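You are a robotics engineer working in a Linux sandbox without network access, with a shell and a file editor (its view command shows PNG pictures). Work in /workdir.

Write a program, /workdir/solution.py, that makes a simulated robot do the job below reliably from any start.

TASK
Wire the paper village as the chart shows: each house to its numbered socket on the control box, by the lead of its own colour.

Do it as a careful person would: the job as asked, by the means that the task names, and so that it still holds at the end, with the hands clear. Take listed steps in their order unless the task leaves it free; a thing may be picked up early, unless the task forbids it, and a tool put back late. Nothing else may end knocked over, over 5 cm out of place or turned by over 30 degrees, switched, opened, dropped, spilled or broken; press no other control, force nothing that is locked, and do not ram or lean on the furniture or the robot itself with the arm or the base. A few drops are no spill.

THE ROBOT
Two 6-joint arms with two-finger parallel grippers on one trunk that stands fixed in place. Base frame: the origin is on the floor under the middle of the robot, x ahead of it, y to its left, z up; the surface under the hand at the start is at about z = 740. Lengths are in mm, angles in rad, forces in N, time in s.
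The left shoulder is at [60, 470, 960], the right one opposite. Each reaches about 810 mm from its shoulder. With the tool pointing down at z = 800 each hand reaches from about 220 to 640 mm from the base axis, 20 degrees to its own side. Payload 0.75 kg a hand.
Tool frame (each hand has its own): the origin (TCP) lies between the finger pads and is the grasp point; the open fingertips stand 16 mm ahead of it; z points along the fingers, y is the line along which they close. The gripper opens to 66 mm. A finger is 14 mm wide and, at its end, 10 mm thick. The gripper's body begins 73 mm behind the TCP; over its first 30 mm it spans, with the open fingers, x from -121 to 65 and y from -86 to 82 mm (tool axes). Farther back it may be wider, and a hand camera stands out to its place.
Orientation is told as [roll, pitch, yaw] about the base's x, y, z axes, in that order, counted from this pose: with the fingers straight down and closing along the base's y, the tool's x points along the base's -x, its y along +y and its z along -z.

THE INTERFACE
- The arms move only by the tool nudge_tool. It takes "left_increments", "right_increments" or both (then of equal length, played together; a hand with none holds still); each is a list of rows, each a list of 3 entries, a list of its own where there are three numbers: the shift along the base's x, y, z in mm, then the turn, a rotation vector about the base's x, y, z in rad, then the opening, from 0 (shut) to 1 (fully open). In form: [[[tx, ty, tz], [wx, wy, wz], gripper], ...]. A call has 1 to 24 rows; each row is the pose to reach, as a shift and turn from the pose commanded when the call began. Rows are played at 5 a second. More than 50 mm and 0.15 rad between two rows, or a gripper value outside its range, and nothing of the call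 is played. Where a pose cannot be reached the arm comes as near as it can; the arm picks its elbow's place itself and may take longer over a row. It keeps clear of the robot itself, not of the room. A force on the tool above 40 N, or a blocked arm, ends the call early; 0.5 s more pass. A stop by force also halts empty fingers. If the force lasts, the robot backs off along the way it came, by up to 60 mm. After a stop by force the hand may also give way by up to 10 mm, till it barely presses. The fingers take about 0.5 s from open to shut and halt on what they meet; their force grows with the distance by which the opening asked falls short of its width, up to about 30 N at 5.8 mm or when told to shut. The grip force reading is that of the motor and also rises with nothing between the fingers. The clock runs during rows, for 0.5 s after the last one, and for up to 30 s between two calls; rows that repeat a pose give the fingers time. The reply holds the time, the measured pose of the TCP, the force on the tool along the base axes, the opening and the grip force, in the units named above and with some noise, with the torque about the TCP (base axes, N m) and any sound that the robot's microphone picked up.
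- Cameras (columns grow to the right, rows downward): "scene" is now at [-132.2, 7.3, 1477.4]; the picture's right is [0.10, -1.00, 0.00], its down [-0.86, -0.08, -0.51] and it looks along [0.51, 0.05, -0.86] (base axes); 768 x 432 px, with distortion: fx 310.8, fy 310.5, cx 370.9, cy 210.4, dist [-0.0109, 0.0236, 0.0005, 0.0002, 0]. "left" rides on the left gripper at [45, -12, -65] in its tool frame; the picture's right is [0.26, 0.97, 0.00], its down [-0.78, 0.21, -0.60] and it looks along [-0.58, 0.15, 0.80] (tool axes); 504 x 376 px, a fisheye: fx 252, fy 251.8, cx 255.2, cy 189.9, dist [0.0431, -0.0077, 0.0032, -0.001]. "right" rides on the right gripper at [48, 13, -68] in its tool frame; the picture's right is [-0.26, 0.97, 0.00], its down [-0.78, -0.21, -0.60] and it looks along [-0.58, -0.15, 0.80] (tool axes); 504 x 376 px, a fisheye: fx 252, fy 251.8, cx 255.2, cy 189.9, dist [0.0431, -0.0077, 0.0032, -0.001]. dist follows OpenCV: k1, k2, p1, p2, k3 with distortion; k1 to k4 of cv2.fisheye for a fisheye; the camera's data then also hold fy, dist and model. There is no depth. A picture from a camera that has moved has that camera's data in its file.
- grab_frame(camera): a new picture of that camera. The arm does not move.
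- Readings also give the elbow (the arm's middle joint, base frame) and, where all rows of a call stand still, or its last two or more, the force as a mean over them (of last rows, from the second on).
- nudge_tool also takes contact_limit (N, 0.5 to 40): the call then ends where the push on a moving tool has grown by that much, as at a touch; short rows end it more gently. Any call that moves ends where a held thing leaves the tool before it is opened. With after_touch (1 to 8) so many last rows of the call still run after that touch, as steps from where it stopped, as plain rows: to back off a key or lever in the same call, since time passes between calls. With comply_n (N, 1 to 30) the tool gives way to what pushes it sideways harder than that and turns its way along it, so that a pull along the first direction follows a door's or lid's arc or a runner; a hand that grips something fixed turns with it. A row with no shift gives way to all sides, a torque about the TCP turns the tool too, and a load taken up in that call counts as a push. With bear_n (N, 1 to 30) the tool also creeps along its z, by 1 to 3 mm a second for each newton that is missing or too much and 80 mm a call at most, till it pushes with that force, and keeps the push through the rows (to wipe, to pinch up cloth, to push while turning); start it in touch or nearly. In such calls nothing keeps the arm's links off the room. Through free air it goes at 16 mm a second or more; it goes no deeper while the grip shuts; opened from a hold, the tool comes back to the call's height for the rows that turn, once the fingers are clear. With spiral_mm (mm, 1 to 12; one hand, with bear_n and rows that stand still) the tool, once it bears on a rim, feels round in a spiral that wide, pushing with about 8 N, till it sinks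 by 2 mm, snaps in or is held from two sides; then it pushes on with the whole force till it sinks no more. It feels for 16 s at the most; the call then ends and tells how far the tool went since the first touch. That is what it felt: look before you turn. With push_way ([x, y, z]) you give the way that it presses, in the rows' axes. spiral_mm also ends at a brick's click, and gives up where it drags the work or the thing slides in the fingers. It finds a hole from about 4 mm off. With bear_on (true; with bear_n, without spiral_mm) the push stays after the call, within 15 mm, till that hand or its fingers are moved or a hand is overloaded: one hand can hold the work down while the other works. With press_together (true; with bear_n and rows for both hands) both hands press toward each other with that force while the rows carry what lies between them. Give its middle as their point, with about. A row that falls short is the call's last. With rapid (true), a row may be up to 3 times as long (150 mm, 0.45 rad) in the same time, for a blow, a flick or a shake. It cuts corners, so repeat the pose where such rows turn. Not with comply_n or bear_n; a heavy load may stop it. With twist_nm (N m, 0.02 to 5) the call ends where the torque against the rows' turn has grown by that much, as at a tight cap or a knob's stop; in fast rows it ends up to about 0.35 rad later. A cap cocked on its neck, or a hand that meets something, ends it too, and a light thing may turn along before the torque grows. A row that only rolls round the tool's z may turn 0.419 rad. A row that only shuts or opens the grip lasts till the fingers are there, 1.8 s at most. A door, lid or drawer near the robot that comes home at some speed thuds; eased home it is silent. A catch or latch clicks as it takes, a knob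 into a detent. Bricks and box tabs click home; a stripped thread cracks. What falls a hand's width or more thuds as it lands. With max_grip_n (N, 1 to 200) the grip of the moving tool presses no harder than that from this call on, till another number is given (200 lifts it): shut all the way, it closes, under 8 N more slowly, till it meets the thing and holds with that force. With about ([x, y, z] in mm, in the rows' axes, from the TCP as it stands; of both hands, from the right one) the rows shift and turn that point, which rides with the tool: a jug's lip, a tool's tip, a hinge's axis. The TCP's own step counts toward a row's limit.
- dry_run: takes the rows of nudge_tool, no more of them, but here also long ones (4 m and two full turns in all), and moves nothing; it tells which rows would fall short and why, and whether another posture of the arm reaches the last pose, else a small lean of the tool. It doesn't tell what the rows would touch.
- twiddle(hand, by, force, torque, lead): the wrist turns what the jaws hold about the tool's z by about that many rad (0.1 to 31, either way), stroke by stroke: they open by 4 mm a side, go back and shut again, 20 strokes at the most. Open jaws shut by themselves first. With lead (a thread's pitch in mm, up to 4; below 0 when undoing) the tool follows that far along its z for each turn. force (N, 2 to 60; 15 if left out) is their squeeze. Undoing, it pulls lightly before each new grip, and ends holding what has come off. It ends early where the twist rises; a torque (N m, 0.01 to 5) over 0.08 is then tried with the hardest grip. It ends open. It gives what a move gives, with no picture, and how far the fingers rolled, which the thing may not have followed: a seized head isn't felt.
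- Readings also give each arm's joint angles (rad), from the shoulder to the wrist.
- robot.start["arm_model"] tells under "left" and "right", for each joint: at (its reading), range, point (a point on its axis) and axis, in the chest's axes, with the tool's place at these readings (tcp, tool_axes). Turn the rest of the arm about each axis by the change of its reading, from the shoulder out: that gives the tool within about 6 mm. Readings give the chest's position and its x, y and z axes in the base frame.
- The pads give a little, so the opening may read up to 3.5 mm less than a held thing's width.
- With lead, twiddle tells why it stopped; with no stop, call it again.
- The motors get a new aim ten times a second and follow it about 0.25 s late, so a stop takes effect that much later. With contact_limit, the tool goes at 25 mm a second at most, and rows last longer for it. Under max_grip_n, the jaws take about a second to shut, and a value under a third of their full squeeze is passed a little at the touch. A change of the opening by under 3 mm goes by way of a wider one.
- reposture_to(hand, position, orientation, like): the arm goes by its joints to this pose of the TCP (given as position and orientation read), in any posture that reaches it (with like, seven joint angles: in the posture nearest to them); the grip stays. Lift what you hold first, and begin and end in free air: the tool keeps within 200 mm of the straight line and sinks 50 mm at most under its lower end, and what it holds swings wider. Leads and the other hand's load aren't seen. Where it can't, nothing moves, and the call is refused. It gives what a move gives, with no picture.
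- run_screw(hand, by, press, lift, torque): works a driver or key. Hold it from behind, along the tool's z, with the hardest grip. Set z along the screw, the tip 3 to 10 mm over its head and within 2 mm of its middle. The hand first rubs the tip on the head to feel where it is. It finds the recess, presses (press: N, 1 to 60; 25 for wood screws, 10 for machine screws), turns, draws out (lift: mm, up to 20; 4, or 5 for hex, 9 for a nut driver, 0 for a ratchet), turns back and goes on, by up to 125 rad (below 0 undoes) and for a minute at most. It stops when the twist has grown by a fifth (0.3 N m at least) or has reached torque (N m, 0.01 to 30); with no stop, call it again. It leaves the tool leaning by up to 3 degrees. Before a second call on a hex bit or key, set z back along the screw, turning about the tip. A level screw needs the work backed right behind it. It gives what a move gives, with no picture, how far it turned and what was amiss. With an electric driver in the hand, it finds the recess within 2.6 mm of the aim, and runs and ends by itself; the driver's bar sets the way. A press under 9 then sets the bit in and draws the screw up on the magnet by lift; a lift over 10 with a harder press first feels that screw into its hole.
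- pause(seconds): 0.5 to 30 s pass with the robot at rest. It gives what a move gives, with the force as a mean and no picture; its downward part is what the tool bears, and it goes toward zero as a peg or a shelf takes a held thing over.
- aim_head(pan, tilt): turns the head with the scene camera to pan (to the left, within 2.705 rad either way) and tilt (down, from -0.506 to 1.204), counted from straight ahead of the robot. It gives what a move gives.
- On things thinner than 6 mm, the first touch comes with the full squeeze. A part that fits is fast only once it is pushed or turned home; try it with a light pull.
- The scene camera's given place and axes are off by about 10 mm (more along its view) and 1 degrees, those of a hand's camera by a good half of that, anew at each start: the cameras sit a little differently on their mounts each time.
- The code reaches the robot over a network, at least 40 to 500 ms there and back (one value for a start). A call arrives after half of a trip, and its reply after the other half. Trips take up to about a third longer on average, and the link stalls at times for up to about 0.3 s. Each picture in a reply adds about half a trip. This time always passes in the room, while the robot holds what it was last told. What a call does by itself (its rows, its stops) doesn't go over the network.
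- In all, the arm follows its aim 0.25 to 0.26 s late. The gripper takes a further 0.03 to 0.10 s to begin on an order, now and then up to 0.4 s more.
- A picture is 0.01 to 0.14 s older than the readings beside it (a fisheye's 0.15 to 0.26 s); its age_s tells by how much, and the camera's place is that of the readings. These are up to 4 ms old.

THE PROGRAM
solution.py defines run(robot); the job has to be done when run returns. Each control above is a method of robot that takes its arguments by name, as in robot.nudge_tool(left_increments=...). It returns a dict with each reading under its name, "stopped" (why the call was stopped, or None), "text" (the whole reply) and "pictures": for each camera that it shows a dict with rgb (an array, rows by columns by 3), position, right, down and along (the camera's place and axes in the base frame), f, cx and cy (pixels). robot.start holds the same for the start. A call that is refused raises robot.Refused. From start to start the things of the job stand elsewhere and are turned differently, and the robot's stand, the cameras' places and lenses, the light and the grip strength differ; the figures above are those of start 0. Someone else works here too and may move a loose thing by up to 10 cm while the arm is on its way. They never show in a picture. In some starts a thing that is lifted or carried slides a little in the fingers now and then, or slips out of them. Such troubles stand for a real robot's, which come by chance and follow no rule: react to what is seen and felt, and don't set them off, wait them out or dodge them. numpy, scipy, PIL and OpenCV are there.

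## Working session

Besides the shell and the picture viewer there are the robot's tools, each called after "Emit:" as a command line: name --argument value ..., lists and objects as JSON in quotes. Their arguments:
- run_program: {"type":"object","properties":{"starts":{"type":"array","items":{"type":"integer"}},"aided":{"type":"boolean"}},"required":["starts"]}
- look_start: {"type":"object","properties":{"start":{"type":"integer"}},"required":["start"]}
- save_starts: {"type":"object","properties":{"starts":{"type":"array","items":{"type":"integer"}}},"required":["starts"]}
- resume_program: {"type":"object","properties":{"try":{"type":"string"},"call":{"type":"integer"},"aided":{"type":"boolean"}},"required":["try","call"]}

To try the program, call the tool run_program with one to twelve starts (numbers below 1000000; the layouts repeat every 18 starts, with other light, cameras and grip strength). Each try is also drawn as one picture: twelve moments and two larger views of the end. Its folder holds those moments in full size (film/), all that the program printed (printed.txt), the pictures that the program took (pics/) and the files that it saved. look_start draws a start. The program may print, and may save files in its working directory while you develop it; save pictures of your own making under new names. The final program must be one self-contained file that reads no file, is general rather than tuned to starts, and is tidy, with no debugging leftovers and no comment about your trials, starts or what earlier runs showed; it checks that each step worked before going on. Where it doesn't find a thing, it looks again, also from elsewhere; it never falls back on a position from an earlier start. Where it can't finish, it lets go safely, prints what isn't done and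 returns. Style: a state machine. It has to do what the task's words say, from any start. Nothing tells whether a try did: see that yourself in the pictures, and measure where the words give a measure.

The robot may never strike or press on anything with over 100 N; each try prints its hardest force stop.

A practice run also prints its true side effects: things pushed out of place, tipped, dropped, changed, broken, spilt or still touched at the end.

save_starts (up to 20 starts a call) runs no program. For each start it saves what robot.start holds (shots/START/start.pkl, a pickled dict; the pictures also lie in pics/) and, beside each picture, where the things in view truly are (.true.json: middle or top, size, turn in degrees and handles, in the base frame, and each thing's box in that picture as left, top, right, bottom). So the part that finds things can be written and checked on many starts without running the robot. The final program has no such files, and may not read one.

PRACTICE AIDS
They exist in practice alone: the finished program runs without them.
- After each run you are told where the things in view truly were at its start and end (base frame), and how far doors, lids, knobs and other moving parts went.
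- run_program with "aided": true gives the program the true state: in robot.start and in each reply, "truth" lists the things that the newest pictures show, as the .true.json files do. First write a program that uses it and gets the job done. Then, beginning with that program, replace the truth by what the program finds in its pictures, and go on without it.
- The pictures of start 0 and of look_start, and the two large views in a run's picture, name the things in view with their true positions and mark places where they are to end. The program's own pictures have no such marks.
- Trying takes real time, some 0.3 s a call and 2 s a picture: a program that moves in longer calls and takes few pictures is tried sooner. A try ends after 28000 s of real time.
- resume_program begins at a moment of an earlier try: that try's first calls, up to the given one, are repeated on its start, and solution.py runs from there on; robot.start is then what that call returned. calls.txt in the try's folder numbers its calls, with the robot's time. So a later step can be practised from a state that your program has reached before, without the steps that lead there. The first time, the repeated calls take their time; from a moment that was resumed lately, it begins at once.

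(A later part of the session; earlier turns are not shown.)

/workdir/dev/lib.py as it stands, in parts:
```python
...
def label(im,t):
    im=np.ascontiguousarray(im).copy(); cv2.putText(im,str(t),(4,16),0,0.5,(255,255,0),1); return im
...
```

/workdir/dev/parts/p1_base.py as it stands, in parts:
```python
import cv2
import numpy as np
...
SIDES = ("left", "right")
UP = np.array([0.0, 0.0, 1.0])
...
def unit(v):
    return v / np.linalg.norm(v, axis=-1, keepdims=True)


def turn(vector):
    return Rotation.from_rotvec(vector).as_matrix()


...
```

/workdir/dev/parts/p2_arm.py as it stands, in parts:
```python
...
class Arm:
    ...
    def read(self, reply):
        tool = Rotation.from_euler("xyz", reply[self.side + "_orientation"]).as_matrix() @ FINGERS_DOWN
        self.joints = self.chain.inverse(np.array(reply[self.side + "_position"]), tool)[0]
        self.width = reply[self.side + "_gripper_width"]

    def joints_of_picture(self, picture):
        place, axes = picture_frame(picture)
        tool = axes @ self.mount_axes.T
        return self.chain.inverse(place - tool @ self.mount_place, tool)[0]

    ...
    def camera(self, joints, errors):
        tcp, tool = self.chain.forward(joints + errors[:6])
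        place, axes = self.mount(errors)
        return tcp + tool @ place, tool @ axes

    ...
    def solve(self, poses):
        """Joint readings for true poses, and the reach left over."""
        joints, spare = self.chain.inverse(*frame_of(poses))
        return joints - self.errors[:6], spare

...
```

View /workdir/dev/v/a.png

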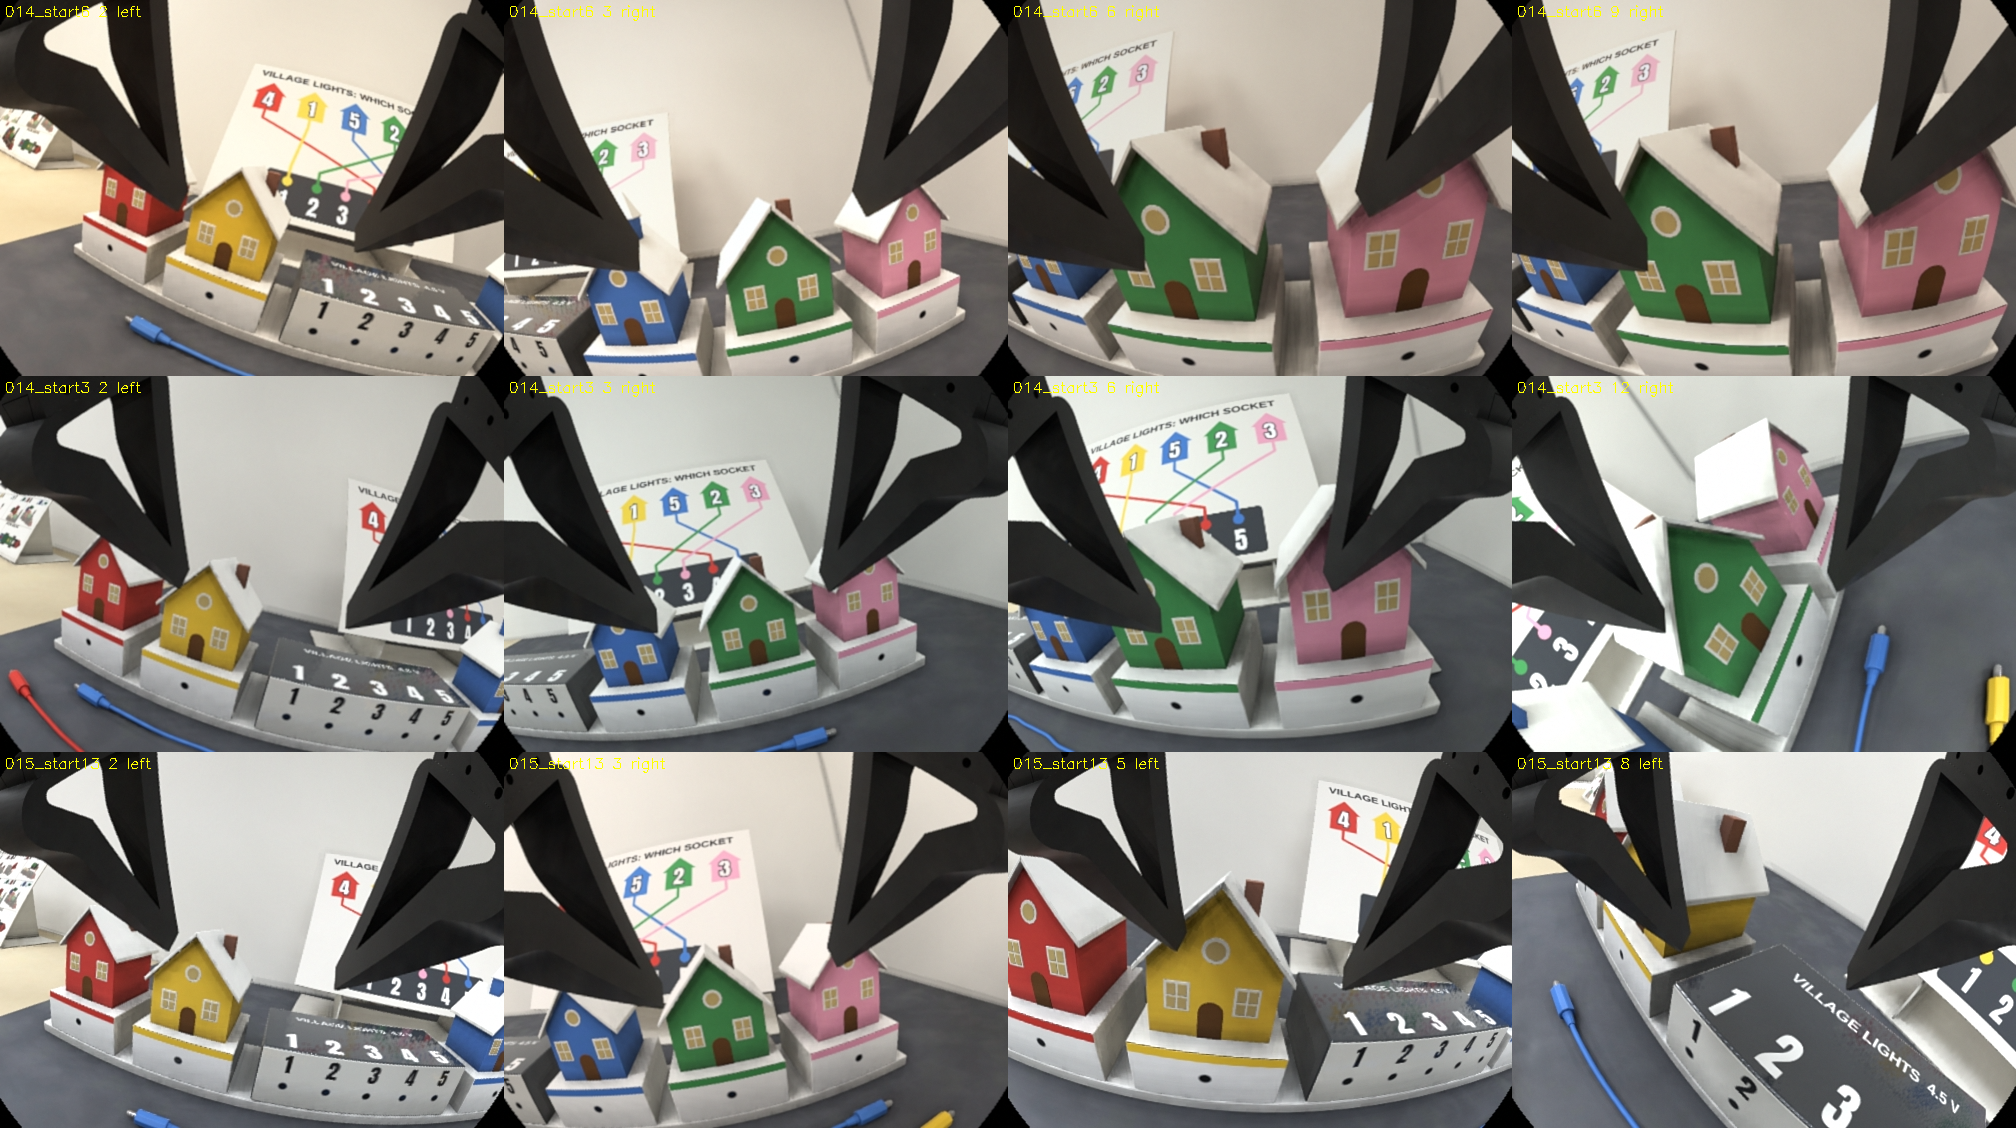

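```bash
cd /workdir/dev; cat > parts/p3_see.py <<'E'


# ---------------------------------------------------------------- the village, as built
# Its frame has its origin on the table under the middle socket, x into the front and y to the left.

HOLE_Y = np.array([270.0, 160.0, 72.0, 36.0, 0.0, -36.0, -72.0, -160.0, -270.0, -380.0])
HOLE_Z = 33.0
HOLES = np.column_stack([np.zeros(10), HOLE_Y, np.full(10, HOLE_Z)])
HOUSES = [0, 1, 7, 8, 9]
SOCKETS = [2, 3, 4, 5, 6]
TABLE_Z = 740.0


def from_village(village, points):
    return village[:3] + points @ turn(village[3] * UP).T


def to_village(village, points):
    return (points - village[:3]) @ turn(village[3] * UP)


# ---------------------------------------------------------------- pictures

class View:
    """A picture of a hand camera, placed by the arm's present corrections."""

    def __init__(self, arm, picture):
        self.arm = arm
        self.rgb = np.asarray(picture["rgb"], np.float32)
        self.joints = arm.joints_of_picture(picture)
        self.width = arm.width
        self.spots = dark_spots(self.rgb)
        self.holes = {}
        self.update()

    def update(self):
        self.place, self.axes = self.arm.camera(self.joints, self.arm.errors)

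    def pixels(self, points):
        return self.arm.lens.pixels((points - self.place) @ self.axes)

    def rays(self, pixels):
        return self.arm.lens.rays(pixels) @ self.axes.T

    def on_plane(self, pixels, point, normal):
        rays = self.rays(pixels)
        return self.place + rays * ((point - self.place) @ normal / (rays @ normal))[..., None]


def disc(radius):
    return cv2.getStructuringElement(cv2.MORPH_ELLIPSE, (2 * radius + 1, 2 * radius + 1))


def dark_spots(rgb):
    """Column, row and long diameter of the round dark spots on a light, grey ground."""
    grey = rgb.mean(2)
    ground = cv2.morphologyEx(grey, cv2.MORPH_CLOSE, disc(12))
    darkness = 1 - grey / (ground + 1)
    labels, _ = ndimage.label((darkness > 0.4) & (ground > 70))
    spots = []
    for number, box in enumerate(ndimage.find_objects(labels), 1):
        top, left = box[0].start - 3, box[1].start - 3
        if min(top, left) < 0 or max(box[0].stop - top, box[1].stop - left) > 30:
            continue
        box = np.s_[top:box[0].stop + 3, left:box[1].stop + 3]
        inside = (labels[box] == number).astype(np.uint8)
        rows, columns = np.nonzero(inside)
        if len(rows) < 4:
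            continue
        small, large = np.sqrt(np.linalg.eigvalsh(np.cov(columns, rows, bias=True)) + 1 / 12)
        rim = cv2.dilate(inside, disc(2)) > cv2.dilate(inside, disc(1))
        around = np.median(rgb[box][rim], axis=0)
        if (large < 2.6 * small and len(rows) > 0.88 * 4 * np.pi * small * large
                and around.min() > 0.6 * around.max() and np.percentile(darkness[box][rim], 85) < 0.36):
            weight = np.clip(darkness[box] - 0.2, 0, 0.35) * cv2.dilate(inside, disc(1))
            row, column = ndimage.center_of_mass(weight)
            spots.append((left + column, top + row, 4 * large))
    return np.array(spots).reshape(-1, 3)


def match_row_of_holes(view):
    """Find the row of holes by its spacing alone. Returns {hole: pixel}, empty unless the match is sure."""
    rays = view.rays(view.spots[:, :2])
    spots = view.spots[rays[:, 2] < -0.15]
    rays = rays[rays[:, 2] < -0.15]
    points = view.on_plane(spots[:, :2], (TABLE_Z + HOLE_Z) * UP, UP)
    lines = set()
    for i, j in combinations(range(len(spots)), 2):
        along = points[j] - points[i]
        members = np.flatnonzero(np.abs(rays @ unit(np.cross(rays[i], rays[j]))) < 0.006)
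        if abs(along[0]) < 0.7 * abs(along[1]) and 6 <= len(members) <= 14:
            lines.add(tuple(members[np.argsort(-points[members, 1])]))
    triples = np.array(list(combinations(range(10), 3)))
    best, best_score = {}, 5.0
    for line in map(np.array, lines):
        seen = (points[line] - points[line].mean(0)) @ unit(points[line[0]] - points[line[-1]])
        for three in map(list, combinations(range(len(line)), 3)):
            model = HOLE_Y[triples]
            system = np.stack([model, np.ones_like(model), -model * seen[three]], -1)
            a, b, c = np.linalg.solve(system, np.broadcast_to(seen[three], model.shape)[..., None]).transpose(1, 0, 2)
            scale = (a - b * c) / (1 + c * HOLE_Y) ** 2
            gaps = np.abs(((a * HOLE_Y + b) / (1 + c * HOLE_Y))[..., None] - seen)
            fits = np.clip(1 - (gaps.min(2) / 5) ** 2, 0, 1) * (scale > 0.6) * (scale < 1.7)
            scores = fits.sum(1) - 500 * np.abs(c[:, 0])
            k = scores.argmax()
            if scores[k] > best_score:
                best_score = scores[k]
                best = {hole: spots[line[gaps[k, hole].argmin()], :2] for hole in np.flatnonzero(fits[k])}
    return best
E
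sed -i 's/^import cv2/from itertools import combinations\n\nimport cv2/' parts/p1_base.py
cat > ld.py <<'E'
import pickle,sys,glob,time
for f in sorted(glob.glob('/workdir/dev/parts/p*.py')): exec(compile(open(f).read(),f,'exec'))
from lib import sheet,label
np.set_printoptions(suppress=True,precision=1,linewidth=200)
def load(run):
    L=pickle.load(open(run+'/log.pkl','rb')); A={s:Arm(s,L[0][2]) for s in SIDES}; V=[]; T={}
    for i,(n,k,o) in enumerate(L):
        if 'left_position' in o:
            for s in SIDES: A[s].read(o)
        for c,p in o.get('pictures',{}).items():
            if c in SIDES: v=View(A[c],p); v.i=i; v.truth=o.get('truth',[]); V.append(v)
    return A,V
RUNS=[f'/workdir/runs/014_start{s}' for s in range(9)]+[f'/workdir/runs/015_start{s}' if s!=15 else '/workdir/runs/013_start15' for s in range(9,18)]
E
cat > t2.py <<'E'
from ld import *
for r in RUNS:
    A,V=load(r); t=time.time(); out=[]
    for v in V:
        m=match_row_of_holes(v); s='%d/%d'%(len(m),len(v.spots))
        if m:
            P=v.on_plane(np.array(list(m.values())),773*UP,UP); k=np.polyfit(HOLE_Y[list(m)],P,1); 
            s+='(%.0f,%.0f,%.0f)'%(k[1,0],k[1,1],np.degrees(np.arctan2(-k[0,0],k[0,1])))
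        out.append(s)
    print(r[-7:],' '.join(out),'%.1f'%(time.time()-t))
E
python t2.py
```

```text
_start0 0/14 0/15 8/19(502,-14,2) 6/10(486,4,-5) 7/17(482,-1,1) 0/14 6/13(486,10,2) 0/7 0/16 0/7 0/7 0/7 0/13 0/5 0.2
_start1 0/3 0/7 7/13(466,5,-8) 0/13 7/12(454,12,-8) 0/13 0/14 0/7 0/11 0/4 0/11 0/6 6/12(474,-2,-4) 0/9 0.1
_start2 0/5 0/10 6/18(479,-79,1) 6/9(461,-32,1) 7/12(483,-99,2) 0/6 0/10 0/6 0/18 0/2 0/5 0/3 0/8 0/5 0.1
_start3 0/3 0/15 7/14(466,2,-5) 6/14(501,31,-3) 7/11(459,3,-4) 0/10 0/10 0/5 0/15 0/7 0/9 0/9 0/17 0/10 0.1
_start4 0/6 0/19 7/13(460,2,-5) 0/10 8/11(452,12,-5) 0/13 6/9(470,-2,-4) 0/4 0/13 0/7 0/11 0/6 6/18(477,8,-3) 0/7 0.1
_start5 0/5 0/21 8/17(542,-21,-2) 7/11(485,-41,1) 0/9 6/8(524,10,-0) 0/12 0/6 0/11 0/5 0/11 0/7 0/8 0/7 0.3
_start6 0/10 0/12 7/18(475,-25,-12) 0/11 7/16(445,4,-12) 0/7 7/16(443,6,-13) 0/6 0/12 0/6 0/11 0/7 0/9 0/8 0.2
_start7 0/6 0/15 7/13(465,18,-8) 6/11(478,-10,-1) 8/13(464,18,-6) 0/5 0/14 0/4 0/15 0/2 0/10 0/8 6/10(476,-5,-3) 0/7 0.1
_start8 0/4 0/11 7/12(471,-25,0) 8/17(519,-35,-14) 7/8(474,-27,1) 6/12(550,-2,-14) 0/6 0/11 0/8 0/6 0/7 0/9 0/8 0/7 0.2
_start9 0/6 0/13 7/10(477,-4,-5) 0/13 0/4 0/13 0/8 0/13 0/4 0/3 0/4 0/6 6/11(486,20,-3) 0/12 0.1
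start10 0/7 0/20 8/15(496,17,1) 8/15(557,-18,-11) 7/12(522,4,2) 0/5 0/13 0/5 0/13 0/2 0/7 0/4 6/13(507,-4,1) 0/6 0.3
start11 0/5 6/17(457,1,1) 8/17(461,22,3) 0/14 8/14(469,15,3) 0/8 0/12 0/7 0/18 0/5 0/9 0/7 6/14(464,4,1) 0/7 0.2
start12 0/5 0/11 6/11(487,-120,3) 7/11(464,-75,-0) 6/11(479,-115,2) 0/5 0/7 0/8 0/13 0/7 0/7 0/7 0/10 0/8 0.1
start13 0/4 0/13 8/18(486,-5,2) 0/9 7/14(478,-3,1) 0/14 0/6 0/3 0/8 0/2 0/9 0/7 6/9(479,11,1) 0/9 0.1
start14 0/5 0/11 8/15(457,47,1) 0/17 0/7 0/15 6/17(451,29,1) 0/5 0/16 0/3 0/9 0/7 0/11 0/6 0.1
start15 0/3 0/13 8/19(522,-51,6) 7/14(518,-56,6) 0/10 0/6 0/9 0/7 0/6 0/10 6/12(530,-40,8) 7/11(507,-48,8) 0/18 0/2 0.1
start16 0/7 0/14 8/12(507,11,7) 0/11 0/14 0/5 0/10 0/7 0/14 0/1 0/3 0/2 0/11 0/7 0.1
start17 0/11 0/7 7/14(473,-37,-10) 0/15 7/8(447,-13,-10) 6/13(486,40,-2) 0/7 0/9 0/12 0/3 0/4 0/8 0/11 0/6 0.1
```

```bash
cd /workdir; ls; ls dev dev/parts runs; cat dev/parts/p1_base.py
```

```text
dev
pics
runs
shots
solution.py
start0
dev:
__pycache__
ba0.py
ba1.pkl
ba1.py
ctl.py
exp.py
ff.pkl
fing0.py
hand0.py
holes0.py
id0.pkl
id0.py
id1.py
id2.py
id3.py
kin0.py
kin1.py
lay.py
ld.py
lib.py
parts
plug0.py
rec.py
rect0.py
sh1.py
sh2.py
show11.py
show9.py
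t1.py
t2.py
tri0.py
v

dev/parts:
p1_base.py
p2_arm.py
p3_see.py

runs:
002_start1
003_start0
004_start0
005_start0
006_start0
007_start0
008_start0
009_start0
010_start0
011_start0
012_start0
013_start0
013_start15
014_start0
014_start1
014_start2
014_start3
014_start4
014_start5
014_start6
014_start7
014_start8
015_start10
015_start11
015_start12
015_start13
015_start14
015_start15
015_start16
015_start17
015_start9
from itertools import combinations

import cv2
import numpy as np
from scipy import ndimage
from scipy.optimize import least_squares, linear_sum_assignment
from scipy.spatial.transform import Rotation

SIDES = ("left", "right")
UP = np.array([0.0, 0.0, 1.0])
FINGERS_DOWN = np.diag([-1.0, 1.0, -1.0])
JOINTS = [0, 1, 3, 4, 5, 6]
GRASP = np.array([0.0, 0.0, 11.0])


# ---------------------------------------------------------------- geometry

def unit(v):
    return v / np.linalg.norm(v, axis=-1, keepdims=True)


def turn(vector):
    return Rotation.from_rotvec(vector).as_matrix()


def turn_about(axis, angles):
    return turn(np.multiply.outer(angles, axis))


def apply(matrix, vector):
    return (matrix @ vector[..., None])[..., 0]


def transposed(matrix):
    return np.swapaxes(matrix, -1, -2)


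def wrap(angle):
    return (angle + np.pi) % (2 * np.pi) - np.pi


def angle_about(axis, a, b):
    return np.arctan2(np.cross(a, b) @ axis, (a * b).sum(-1) - (a @ axis) * (b @ axis))


def heading(yaw):
    return np.stack([np.cos(yaw), np.sin(yaw), np.zeros_like(yaw)], -1)


def frame_of(pose):
    """TCP and tool axes of a pose.

    A pose is [x, y, z, yaw, lean, roll]: the point between the fingertips that a plug's axis runs through, the
    heading of that axis, the lean of the fingers toward the pin, and their roll about the axis.
    """
    pose = np.asarray(pose, float)
    axes = Rotation.from_euler("ZXY", pose[..., [3, 5, 4]] * [1, 1, -1]).as_matrix() @ FINGERS_DOWN
    return pose[..., :3] - axes @ GRASP, axes


def pose_of(tcp, axes):
    yaw, roll, pitch = Rotation.from_matrix(axes @ FINGERS_DOWN).as_euler("ZXY")
    return np.r_[tcp + axes @ GRASP, yaw, -pitch, roll]


def shifted(pose, shift):
    return pose + np.r_[shift, 0.0, 0.0, 0.0]


class Chain:
    """Kinematics of one arm, for one posture or for many at once."""

    def __init__(self, model, chest):
        self.at = np.array(model["at"])[JOINTS]
        self.range = np.array(model["range"])[JOINTS]
        self.points = np.array(model["point"])[JOINTS] + chest
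        self.axes = unit(np.array(model["axis"])[JOINTS])
        self.tcp = np.array(model["tcp"]) + chest
        self.tool = Rotation.from_matrix(np.array(model["tool_axes"]).T).as_matrix()

    def forward(self, joints):
        rotation, shift = np.eye(3), np.zeros(3)
        for j, (point, axis) in enumerate(zip(self.points, self.axes)):
            step = turn_about(axis, joints[..., j] - self.at[j])
            shift = shift + apply(rotation, point - step @ point)
            rotation = rotation @ step
        return rotation @ self.tcp + shift, rotation @ self.tool

    def inverse(self, tcp, tool):
        """Joint angles with the elbow up and the wrist unflipped, and the reach left over in mm."""
        axis = self.axes
        shoulder, elbow, wrist = self.points[[1, 2, 4]]
        upper, fore = elbow - shoulder, wrist - elbow
        whole = tool @ self.tool.T
        goal = tcp + whole @ (wrist - self.tcp) - shoulder
        span, a, b = np.linalg.norm(goal, axis=-1), np.linalg.norm(upper), np.linalg.norm(fore)
        bend = angle_about(axis[2], upper, fore)
        d0 = angle_about(axis[0], upper + fore, goal)
        d2 = np.sign(bend) * np.arccos(np.clip((span**2 - a * a - b * b) / (2 * a * b), -1, 1)) - bend
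        d1 = angle_about(axis[1], upper + turn_about(axis[2], d2) @ fore, apply(turn_about(axis[0], -d0), goal))
        rest = transposed(turn_about(axis[0], d0) @ turn_about(axis[1], d1) @ turn_about(axis[2], d2)) @ whole
        kink = angle_about(axis[4], axis[3], axis[5])
        d4 = np.sign(kink) * np.arccos(np.clip(rest @ axis[5] @ axis[3], -1, 1)) - kink
        d3 = angle_about(axis[3], turn_about(axis[4], d4) @ axis[5], rest @ axis[5])
        rest = transposed(turn_about(axis[3], d3) @ turn_about(axis[4], d4)) @ rest
        d5 = angle_about(axis[5], axis[4], rest @ axis[4])
        return wrap(self.at + np.stack([d0, d1, d2, d3, d4, d5], -1)), a + b - span


class Lens:
    """A fisheye camera's mapping between rays and pixels."""

    def __init__(self, picture):
        self.focal = np.array([picture["f"], picture["fy"]])
        self.centre = np.array([picture["cx"], picture["cy"]])
        self.series = np.r_[picture["dist"][3::-1], 1.0]

    def pixels(self, rays):
        radius = np.hypot(rays[..., 0], rays[..., 1]) + 1e-9
        angle = np.arctan2(radius, rays[..., 2])
        scale = angle * np.polyval(self.series, np.minimum(angle, 1.3) ** 2) / radius
        return rays[..., :2] * scale[..., None] * self.focal + self.centre

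    def rays(self, pixels):
        plane = (np.asarray(pixels, float) - self.centre) / self.focal
        angle = radius = np.linalg.norm(plane, axis=-1, keepdims=True) + 1e-9
        for _ in range(6):
            angle = radius / np.polyval(self.series, angle**2)
        return np.concatenate([plane / radius * np.sin(angle), np.cos(angle)], -1)
```

```bash
cd /workdir; cat dev/parts/p2_arm.py; cat dev/parts/p3_see.py
```

```text
# ---------------------------------------------------------------- the arms

JOINT_PLAY = np.array([5.5, 11.5, 7.0, 2.0, 2.5, 4.5]) / 1000


def picture_frame(picture):
    axes = np.array([picture["right"], picture["down"], picture["along"]], float).T
    return np.array(picture["position"], float), Rotation.from_matrix(axes).as_matrix()


def route(poses, step):
    """Poses along straight lines through the given ones, a row apart."""
    path = []
    for a, b in zip(poses, poses[1:]):
        count = int(np.ceil(max(np.linalg.norm((b - a)[:3]) / step, np.abs(b - a)[3:].sum() / 0.12, 1)))
        path.extend(np.linspace(a, b, count + 1)[1:])


class Arm:
    """One arm: its readings, and the corrections that lead from them to the true hand and camera."""

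    def __init__(self, side, start):
        self.side = side
        self.sign = 1.0 if side == "left" else -1.0
        self.chain = Chain(start["arm_model"][side], np.array(start["chest position"]))
        self.lens = Lens(start["pictures"][side])
        self.errors = np.zeros(12)
        self.lag = np.zeros(6)
        self.grip = 1.0
        self.read(start)
        tcp, tool = self.chain.forward(self.joints)
        place, axes = picture_frame(start["pictures"][side])
        self.mount_place, self.mount_axes = (place - tcp) @ tool, tool.T @ axes

    def read(self, reply):
        tool = Rotation.from_euler("xyz", reply[self.side + "_orientation"]).as_matrix() @ FINGERS_DOWN
        self.joints = self.chain.inverse(np.array(reply[self.side + "_position"]), tool)[0]
        self.width = reply[self.side + "_gripper_width"]

    def joints_of_picture(self, picture):
        place, axes = picture_frame(picture)
        tool = axes @ self.mount_axes.T
        return self.chain.inverse(place - tool @ self.mount_place, tool)[0]

    def mount(self, errors):
        """The camera's place and axes in the tool frame. Errors are six joint offsets, a shift and a turn."""
        return self.mount_place + errors[6:9], turn(errors[9:12]) @ self.mount_axes

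    def camera(self, joints, errors):
        tcp, tool = self.chain.forward(joints + errors[:6])
        place, axes = self.mount(errors)
        return tcp + tool @ place, tool @ axes

    def unwound(self, pose, joints):
        """The pose with the heading that lies within the travel of the last joint."""
        near = self.sign * (joints[5] - joints[0])
        return np.r_[pose[:3], near + wrap(pose[3] - near), pose[4:]]

    def pose(self):
        return self.unwound(pose_of(*self.chain.forward(self.joints + self.errors[:6])), self.joints)

    def solve(self, poses):
        """Joint readings for true poses, and the reach left over."""
        joints, spare = self.chain.inverse(*frame_of(poses))
        return joints - self.errors[:6], spare

    def rows(self, path):
        """Rows along the path; each joint is led by the play that its friction takes up."""
        commands = [self.joints + self.lag]
        before = self.joints
        for joints in self.solve(path)[0]:
            self.lag = np.clip(self.lag + 6 * (joints - before), -JOINT_PLAY, JOINT_PLAY)
            commands.append(joints + self.lag)
            before = joints
        tcp, tool = self.chain.forward(np.array(commands))
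        turns = Rotation.from_matrix(tool[1:] @ tool[0].T).as_rotvec()
        return [[(p - tcp[0]).tolist(), w.tolist(), self.grip] for p, w in zip(tcp[1:], turns)]


# ---------------------------------------------------------------- the village, as built
# Its frame has its origin on the table under the middle socket, x into the front and y to the left.

HOLE_Y = np.array([270.0, 160.0, 72.0, 36.0, 0.0, -36.0, -72.0, -160.0, -270.0, -380.0])
HOLE_Z = 33.0
HOLES = np.column_stack([np.zeros(10), HOLE_Y, np.full(10, HOLE_Z)])
HOUSES = [0, 1, 7, 8, 9]
SOCKETS = [2, 3, 4, 5, 6]
TABLE_Z = 740.0


def from_village(village, points):
    return village[:3] + points @ turn(village[3] * UP).T


def to_village(village, points):
    return (points - village[:3]) @ turn(village[3] * UP)


# ---------------------------------------------------------------- pictures

class View:
    """A picture of a hand camera, placed by the arm's present corrections."""

    def __init__(self, arm, picture):
        self.arm = arm
        self.rgb = np.asarray(picture["rgb"], np.float32)
        self.joints = arm.joints_of_picture(picture)
        self.width = arm.width
        self.spots = dark_spots(self.rgb)
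        self.holes = {}
        self.update()

    def update(self):
        self.place, self.axes = self.arm.camera(self.joints, self.arm.errors)

    def pixels(self, points):
        return self.arm.lens.pixels((points - self.place) @ self.axes)

    def rays(self, pixels):
        return self.arm.lens.rays(pixels) @ self.axes.T

    def on_plane(self, pixels, point, normal):
        rays = self.rays(pixels)
        return self.place + rays * ((point - self.place) @ normal / (rays @ normal))[..., None]


def disc(radius):
    return cv2.getStructuringElement(cv2.MORPH_ELLIPSE, (2 * radius + 1, 2 * radius + 1))


def dark_spots(rgb):
    """Column, row and long diameter of the round dark spots on a light, grey ground."""
    grey = rgb.mean(2)
    ground = cv2.morphologyEx(grey, cv2.MORPH_CLOSE, disc(12))
    darkness = 1 - grey / (ground + 1)
    labels, _ = ndimage.label((darkness > 0.4) & (ground > 70))
    spots = []
    for number, box in enumerate(ndimage.find_objects(labels), 1):
        top, left = box[0].start - 3, box[1].start - 3
        if min(top, left) < 0 or max(box[0].stop - top, box[1].stop - left) > 30:
            continue
        box = np.s_[top:box[0].stop + 3, left:box[1].stop + 3]
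        inside = (labels[box] == number).astype(np.uint8)
        rows, columns = np.nonzero(inside)
        if len(rows) < 4:
            continue
        small, large = np.sqrt(np.linalg.eigvalsh(np.cov(columns, rows, bias=True)) + 1 / 12)
        rim = cv2.dilate(inside, disc(2)) > cv2.dilate(inside, disc(1))
        around = np.median(rgb[box][rim], axis=0)
        if (large < 2.6 * small and len(rows) > 0.88 * 4 * np.pi * small * large
                and around.min() > 0.6 * around.max() and np.percentile(darkness[box][rim], 85) < 0.36):
            weight = np.clip(darkness[box] - 0.2, 0, 0.35) * cv2.dilate(inside, disc(1))
            row, column = ndimage.center_of_mass(weight)
            spots.append((left + column, top + row, 4 * large))
    return np.array(spots).reshape(-1, 3)


def match_row_of_holes(view):
    """Find the row of holes by its spacing alone. Returns {hole: pixel}, empty unless the match is sure."""
    rays = view.rays(view.spots[:, :2])
    spots = view.spots[rays[:, 2] < -0.15]
    rays = rays[rays[:, 2] < -0.15]
    points = view.on_plane(spots[:, :2], (TABLE_Z + HOLE_Z) * UP, UP)
    lines = set()
    for i, j in combinations(range(len(spots)), 2):
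        along = points[j] - points[i]
        members = np.flatnonzero(np.abs(rays @ unit(np.cross(rays[i], rays[j]))) < 0.006)
        if abs(along[0]) < 0.7 * abs(along[1]) and 6 <= len(members) <= 14:
            lines.add(tuple(members[np.argsort(-points[members, 1])]))
    triples = np.array(list(combinations(range(10), 3)))
    best, best_score = {}, 5.0
    for line in map(np.array, lines):
        seen = (points[line] - points[line].mean(0)) @ unit(points[line[0]] - points[line[-1]])
        for three in map(list, combinations(range(len(line)), 3)):
            model = HOLE_Y[triples]
            system = np.stack([model, np.ones_like(model), -model * seen[three]], -1)
            a, b, c = np.linalg.solve(system, np.broadcast_to(seen[three], model.shape)[..., None]).transpose(1, 0, 2)
            scale = (a - b * c) / (1 + c * HOLE_Y) ** 2
            gaps = np.abs(((a * HOLE_Y + b) / (1 + c * HOLE_Y))[..., None] - seen)
            fits = np.clip(1 - (gaps.min(2) / 5) ** 2, 0, 1) * (scale > 0.6) * (scale < 1.7)
            scores = fits.sum(1) - 500 * np.abs(c[:, 0])
            k = scores.argmax()
            if scores[k] > best_score:
                best_score = scores[k]
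                best = {hole: spots[line[gaps[k, hole].argmin()], :2] for hole in np.flatnonzero(fits[k])}
    return best
```

```bash
cd /workdir; cat dev/rec.py dev/ld.py dev/lay.py dev/sh2.py dev/t2.py; cat solution.py
```

```text
import pickle,numpy as np
class Rec:
    """Development wrapper: logs every call."""
    def __init__(s,r): s._r=r; s.start=r.start; s.Refused=r.Refused; s.log=[('start',{},r.start)]
    def __getattr__(s,n):
        f=getattr(s._r,n)
        def g(**k):
            try: o=f(**k)
            except s.Refused as e:
                s.log.append((n,k,{'refused':str(e)})); raise
            s.log.append((n,k,o)); return o
        return g
    def save(s): pickle.dump(s.log,open('log.pkl','wb'))
import pickle,sys,glob,time
for f in sorted(glob.glob('/workdir/dev/parts/p*.py')): exec(compile(open(f).read(),f,'exec'))
from lib import sheet,label
np.set_printoptions(suppress=True,precision=1,linewidth=200)
def load(run):
    L=pickle.load(open(run+'/log.pkl','rb')); A={s:Arm(s,L[0][2]) for s in SIDES}; V=[]; T={}
    for i,(n,k,o) in enumerate(L):
        if 'left_position' in o:
            for s in SIDES: A[s].read(o)
        for c,p in o.get('pictures',{}).items():
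            if c in SIDES: v=View(A[c],p); v.i=i; v.truth=o.get('truth',[]); V.append(v)
    return A,V
RUNS=[f'/workdir/runs/014_start{s}' for s in range(9)]+[f'/workdir/runs/015_start{s}' if s!=15 else '/workdir/runs/013_start15' for s in range(9,18)]
import json,glob,pickle,numpy as np
def things(s):
    T={}
    for f in sorted(glob.glob(f'/workdir/shots/{s}/pics/*.true.json')):
        for t in json.load(open(f))['things']: T[(t['name'],tuple(t['centre']))]=t
    return list(T.values())
if __name__=='__main__':
  for s in range(18):
    T=things(s); S=pickle.load(open(f'/workdir/shots/{s}/start.pkl','rb'))
    print(s,[(t['centre'],t['yaw']) for t in T if 'chart' in t['name']],S['chest position'],np.round(S['left_position']),np.round(S['right_position']))
    print('    ',' '.join('%s(%d,%d,%d|%d)'%(t['name'][0],*t['centre'],t['yaw']) for t in sorted(T,key=lambda t:(t['centre'][1]<-60,t['name'])) if 'plug' in t['name']))
from lib import *
P=[q for q in pics(sys.argv[1]) if q[0]>0]
sel=[int(a) for a in sys.argv[3:]]
ims=[label(p['rgb'][::-1,::-1],f'{i} {c}') for i,c,p,l,t in P if not sel or i in sel]
sheet(ims,int(sys.argv[2]),'/workdir/dev/v/a.png',1.3 if len(ims)<=6 else 1)
from ld import *
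for r in RUNS:
    A,V=load(r); t=time.time(); out=[]
    for v in V:
        m=match_row_of_holes(v); s='%d/%d'%(len(m),len(v.spots))
        if m:
            P=v.on_plane(np.array(list(m.values())),773*UP,UP); k=np.polyfit(HOLE_Y[list(m)],P,1); 
            s+='(%.0f,%.0f,%.0f)'%(k[1,0],k[1,1],np.degrees(np.arctan2(-k[0,0],k[0,1])))
        out.append(s)
    print(r[-7:],' '.join(out),'%.1f'%(time.time()-t))
import sys; sys.path.insert(0,'/workdir/dev')
from rec import Rec
for f in ('p1_base','p2_arm'): exec(open(f'/workdir/dev/parts/{f}.py').read())
def P(x,y,z,*a): return np.r_[x,y,z,np.radians(a)]
def run(robot):
    r=Rec(robot); A={s:Arm(s,r.start) for s in SIDES}; ch=[]
    def go(*goals):
        paths=[route([A[s].pose(),g],35) for s,g in zip(SIDES,goals)]; n=max(map(len,paths))+1
        paths=[np.vstack([p]+[p[-1]]*(n-len(p))) for p in paths]
        o=r.nudge_tool(**{s+'_increments':A[s].rows(p) for s,p in zip(SIDES,paths)})
        for s in SIDES: A[s].read(o); ch.extend(t for t in r.grab_frame(camera=s)['truth'] if 'wiring' in t['name'])
        e=[np.round((A[s].pose()-g)*[1,1,1,57,57,57],1).tolist() for s,g in zip(SIDES,goals)]
        if np.abs(e).max()>14 or o['stopped']: print(n,e,o['stopped'])
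    go(P(390,110,890,0,50,0),P(390,-250,890,0,50,0))
    c=ch[0]['centre']; t=np.tan(np.radians(ch[0]['yaw']+90))
    def V(u,y,z,*a): return P(c[0]-212-t*(y-c[1])-u,y,z,*a)
    go(V(85,170,850,-20,35,0),V(85,-340,850,20,35,0))
    go(V(85,70,850,30,25,-15),V(85,-230,850,-30,25,15))
    go(V(95,130,830,60,25,-20),V(95,-330,830,-60,25,20))
    go(P(320,230,960,0,-10,0),P(320,-160,960,0,-10,0))
    go(P(320,30,960,0,-10,0),P(320,-380,960,0,-10,0))
    r.save()
```

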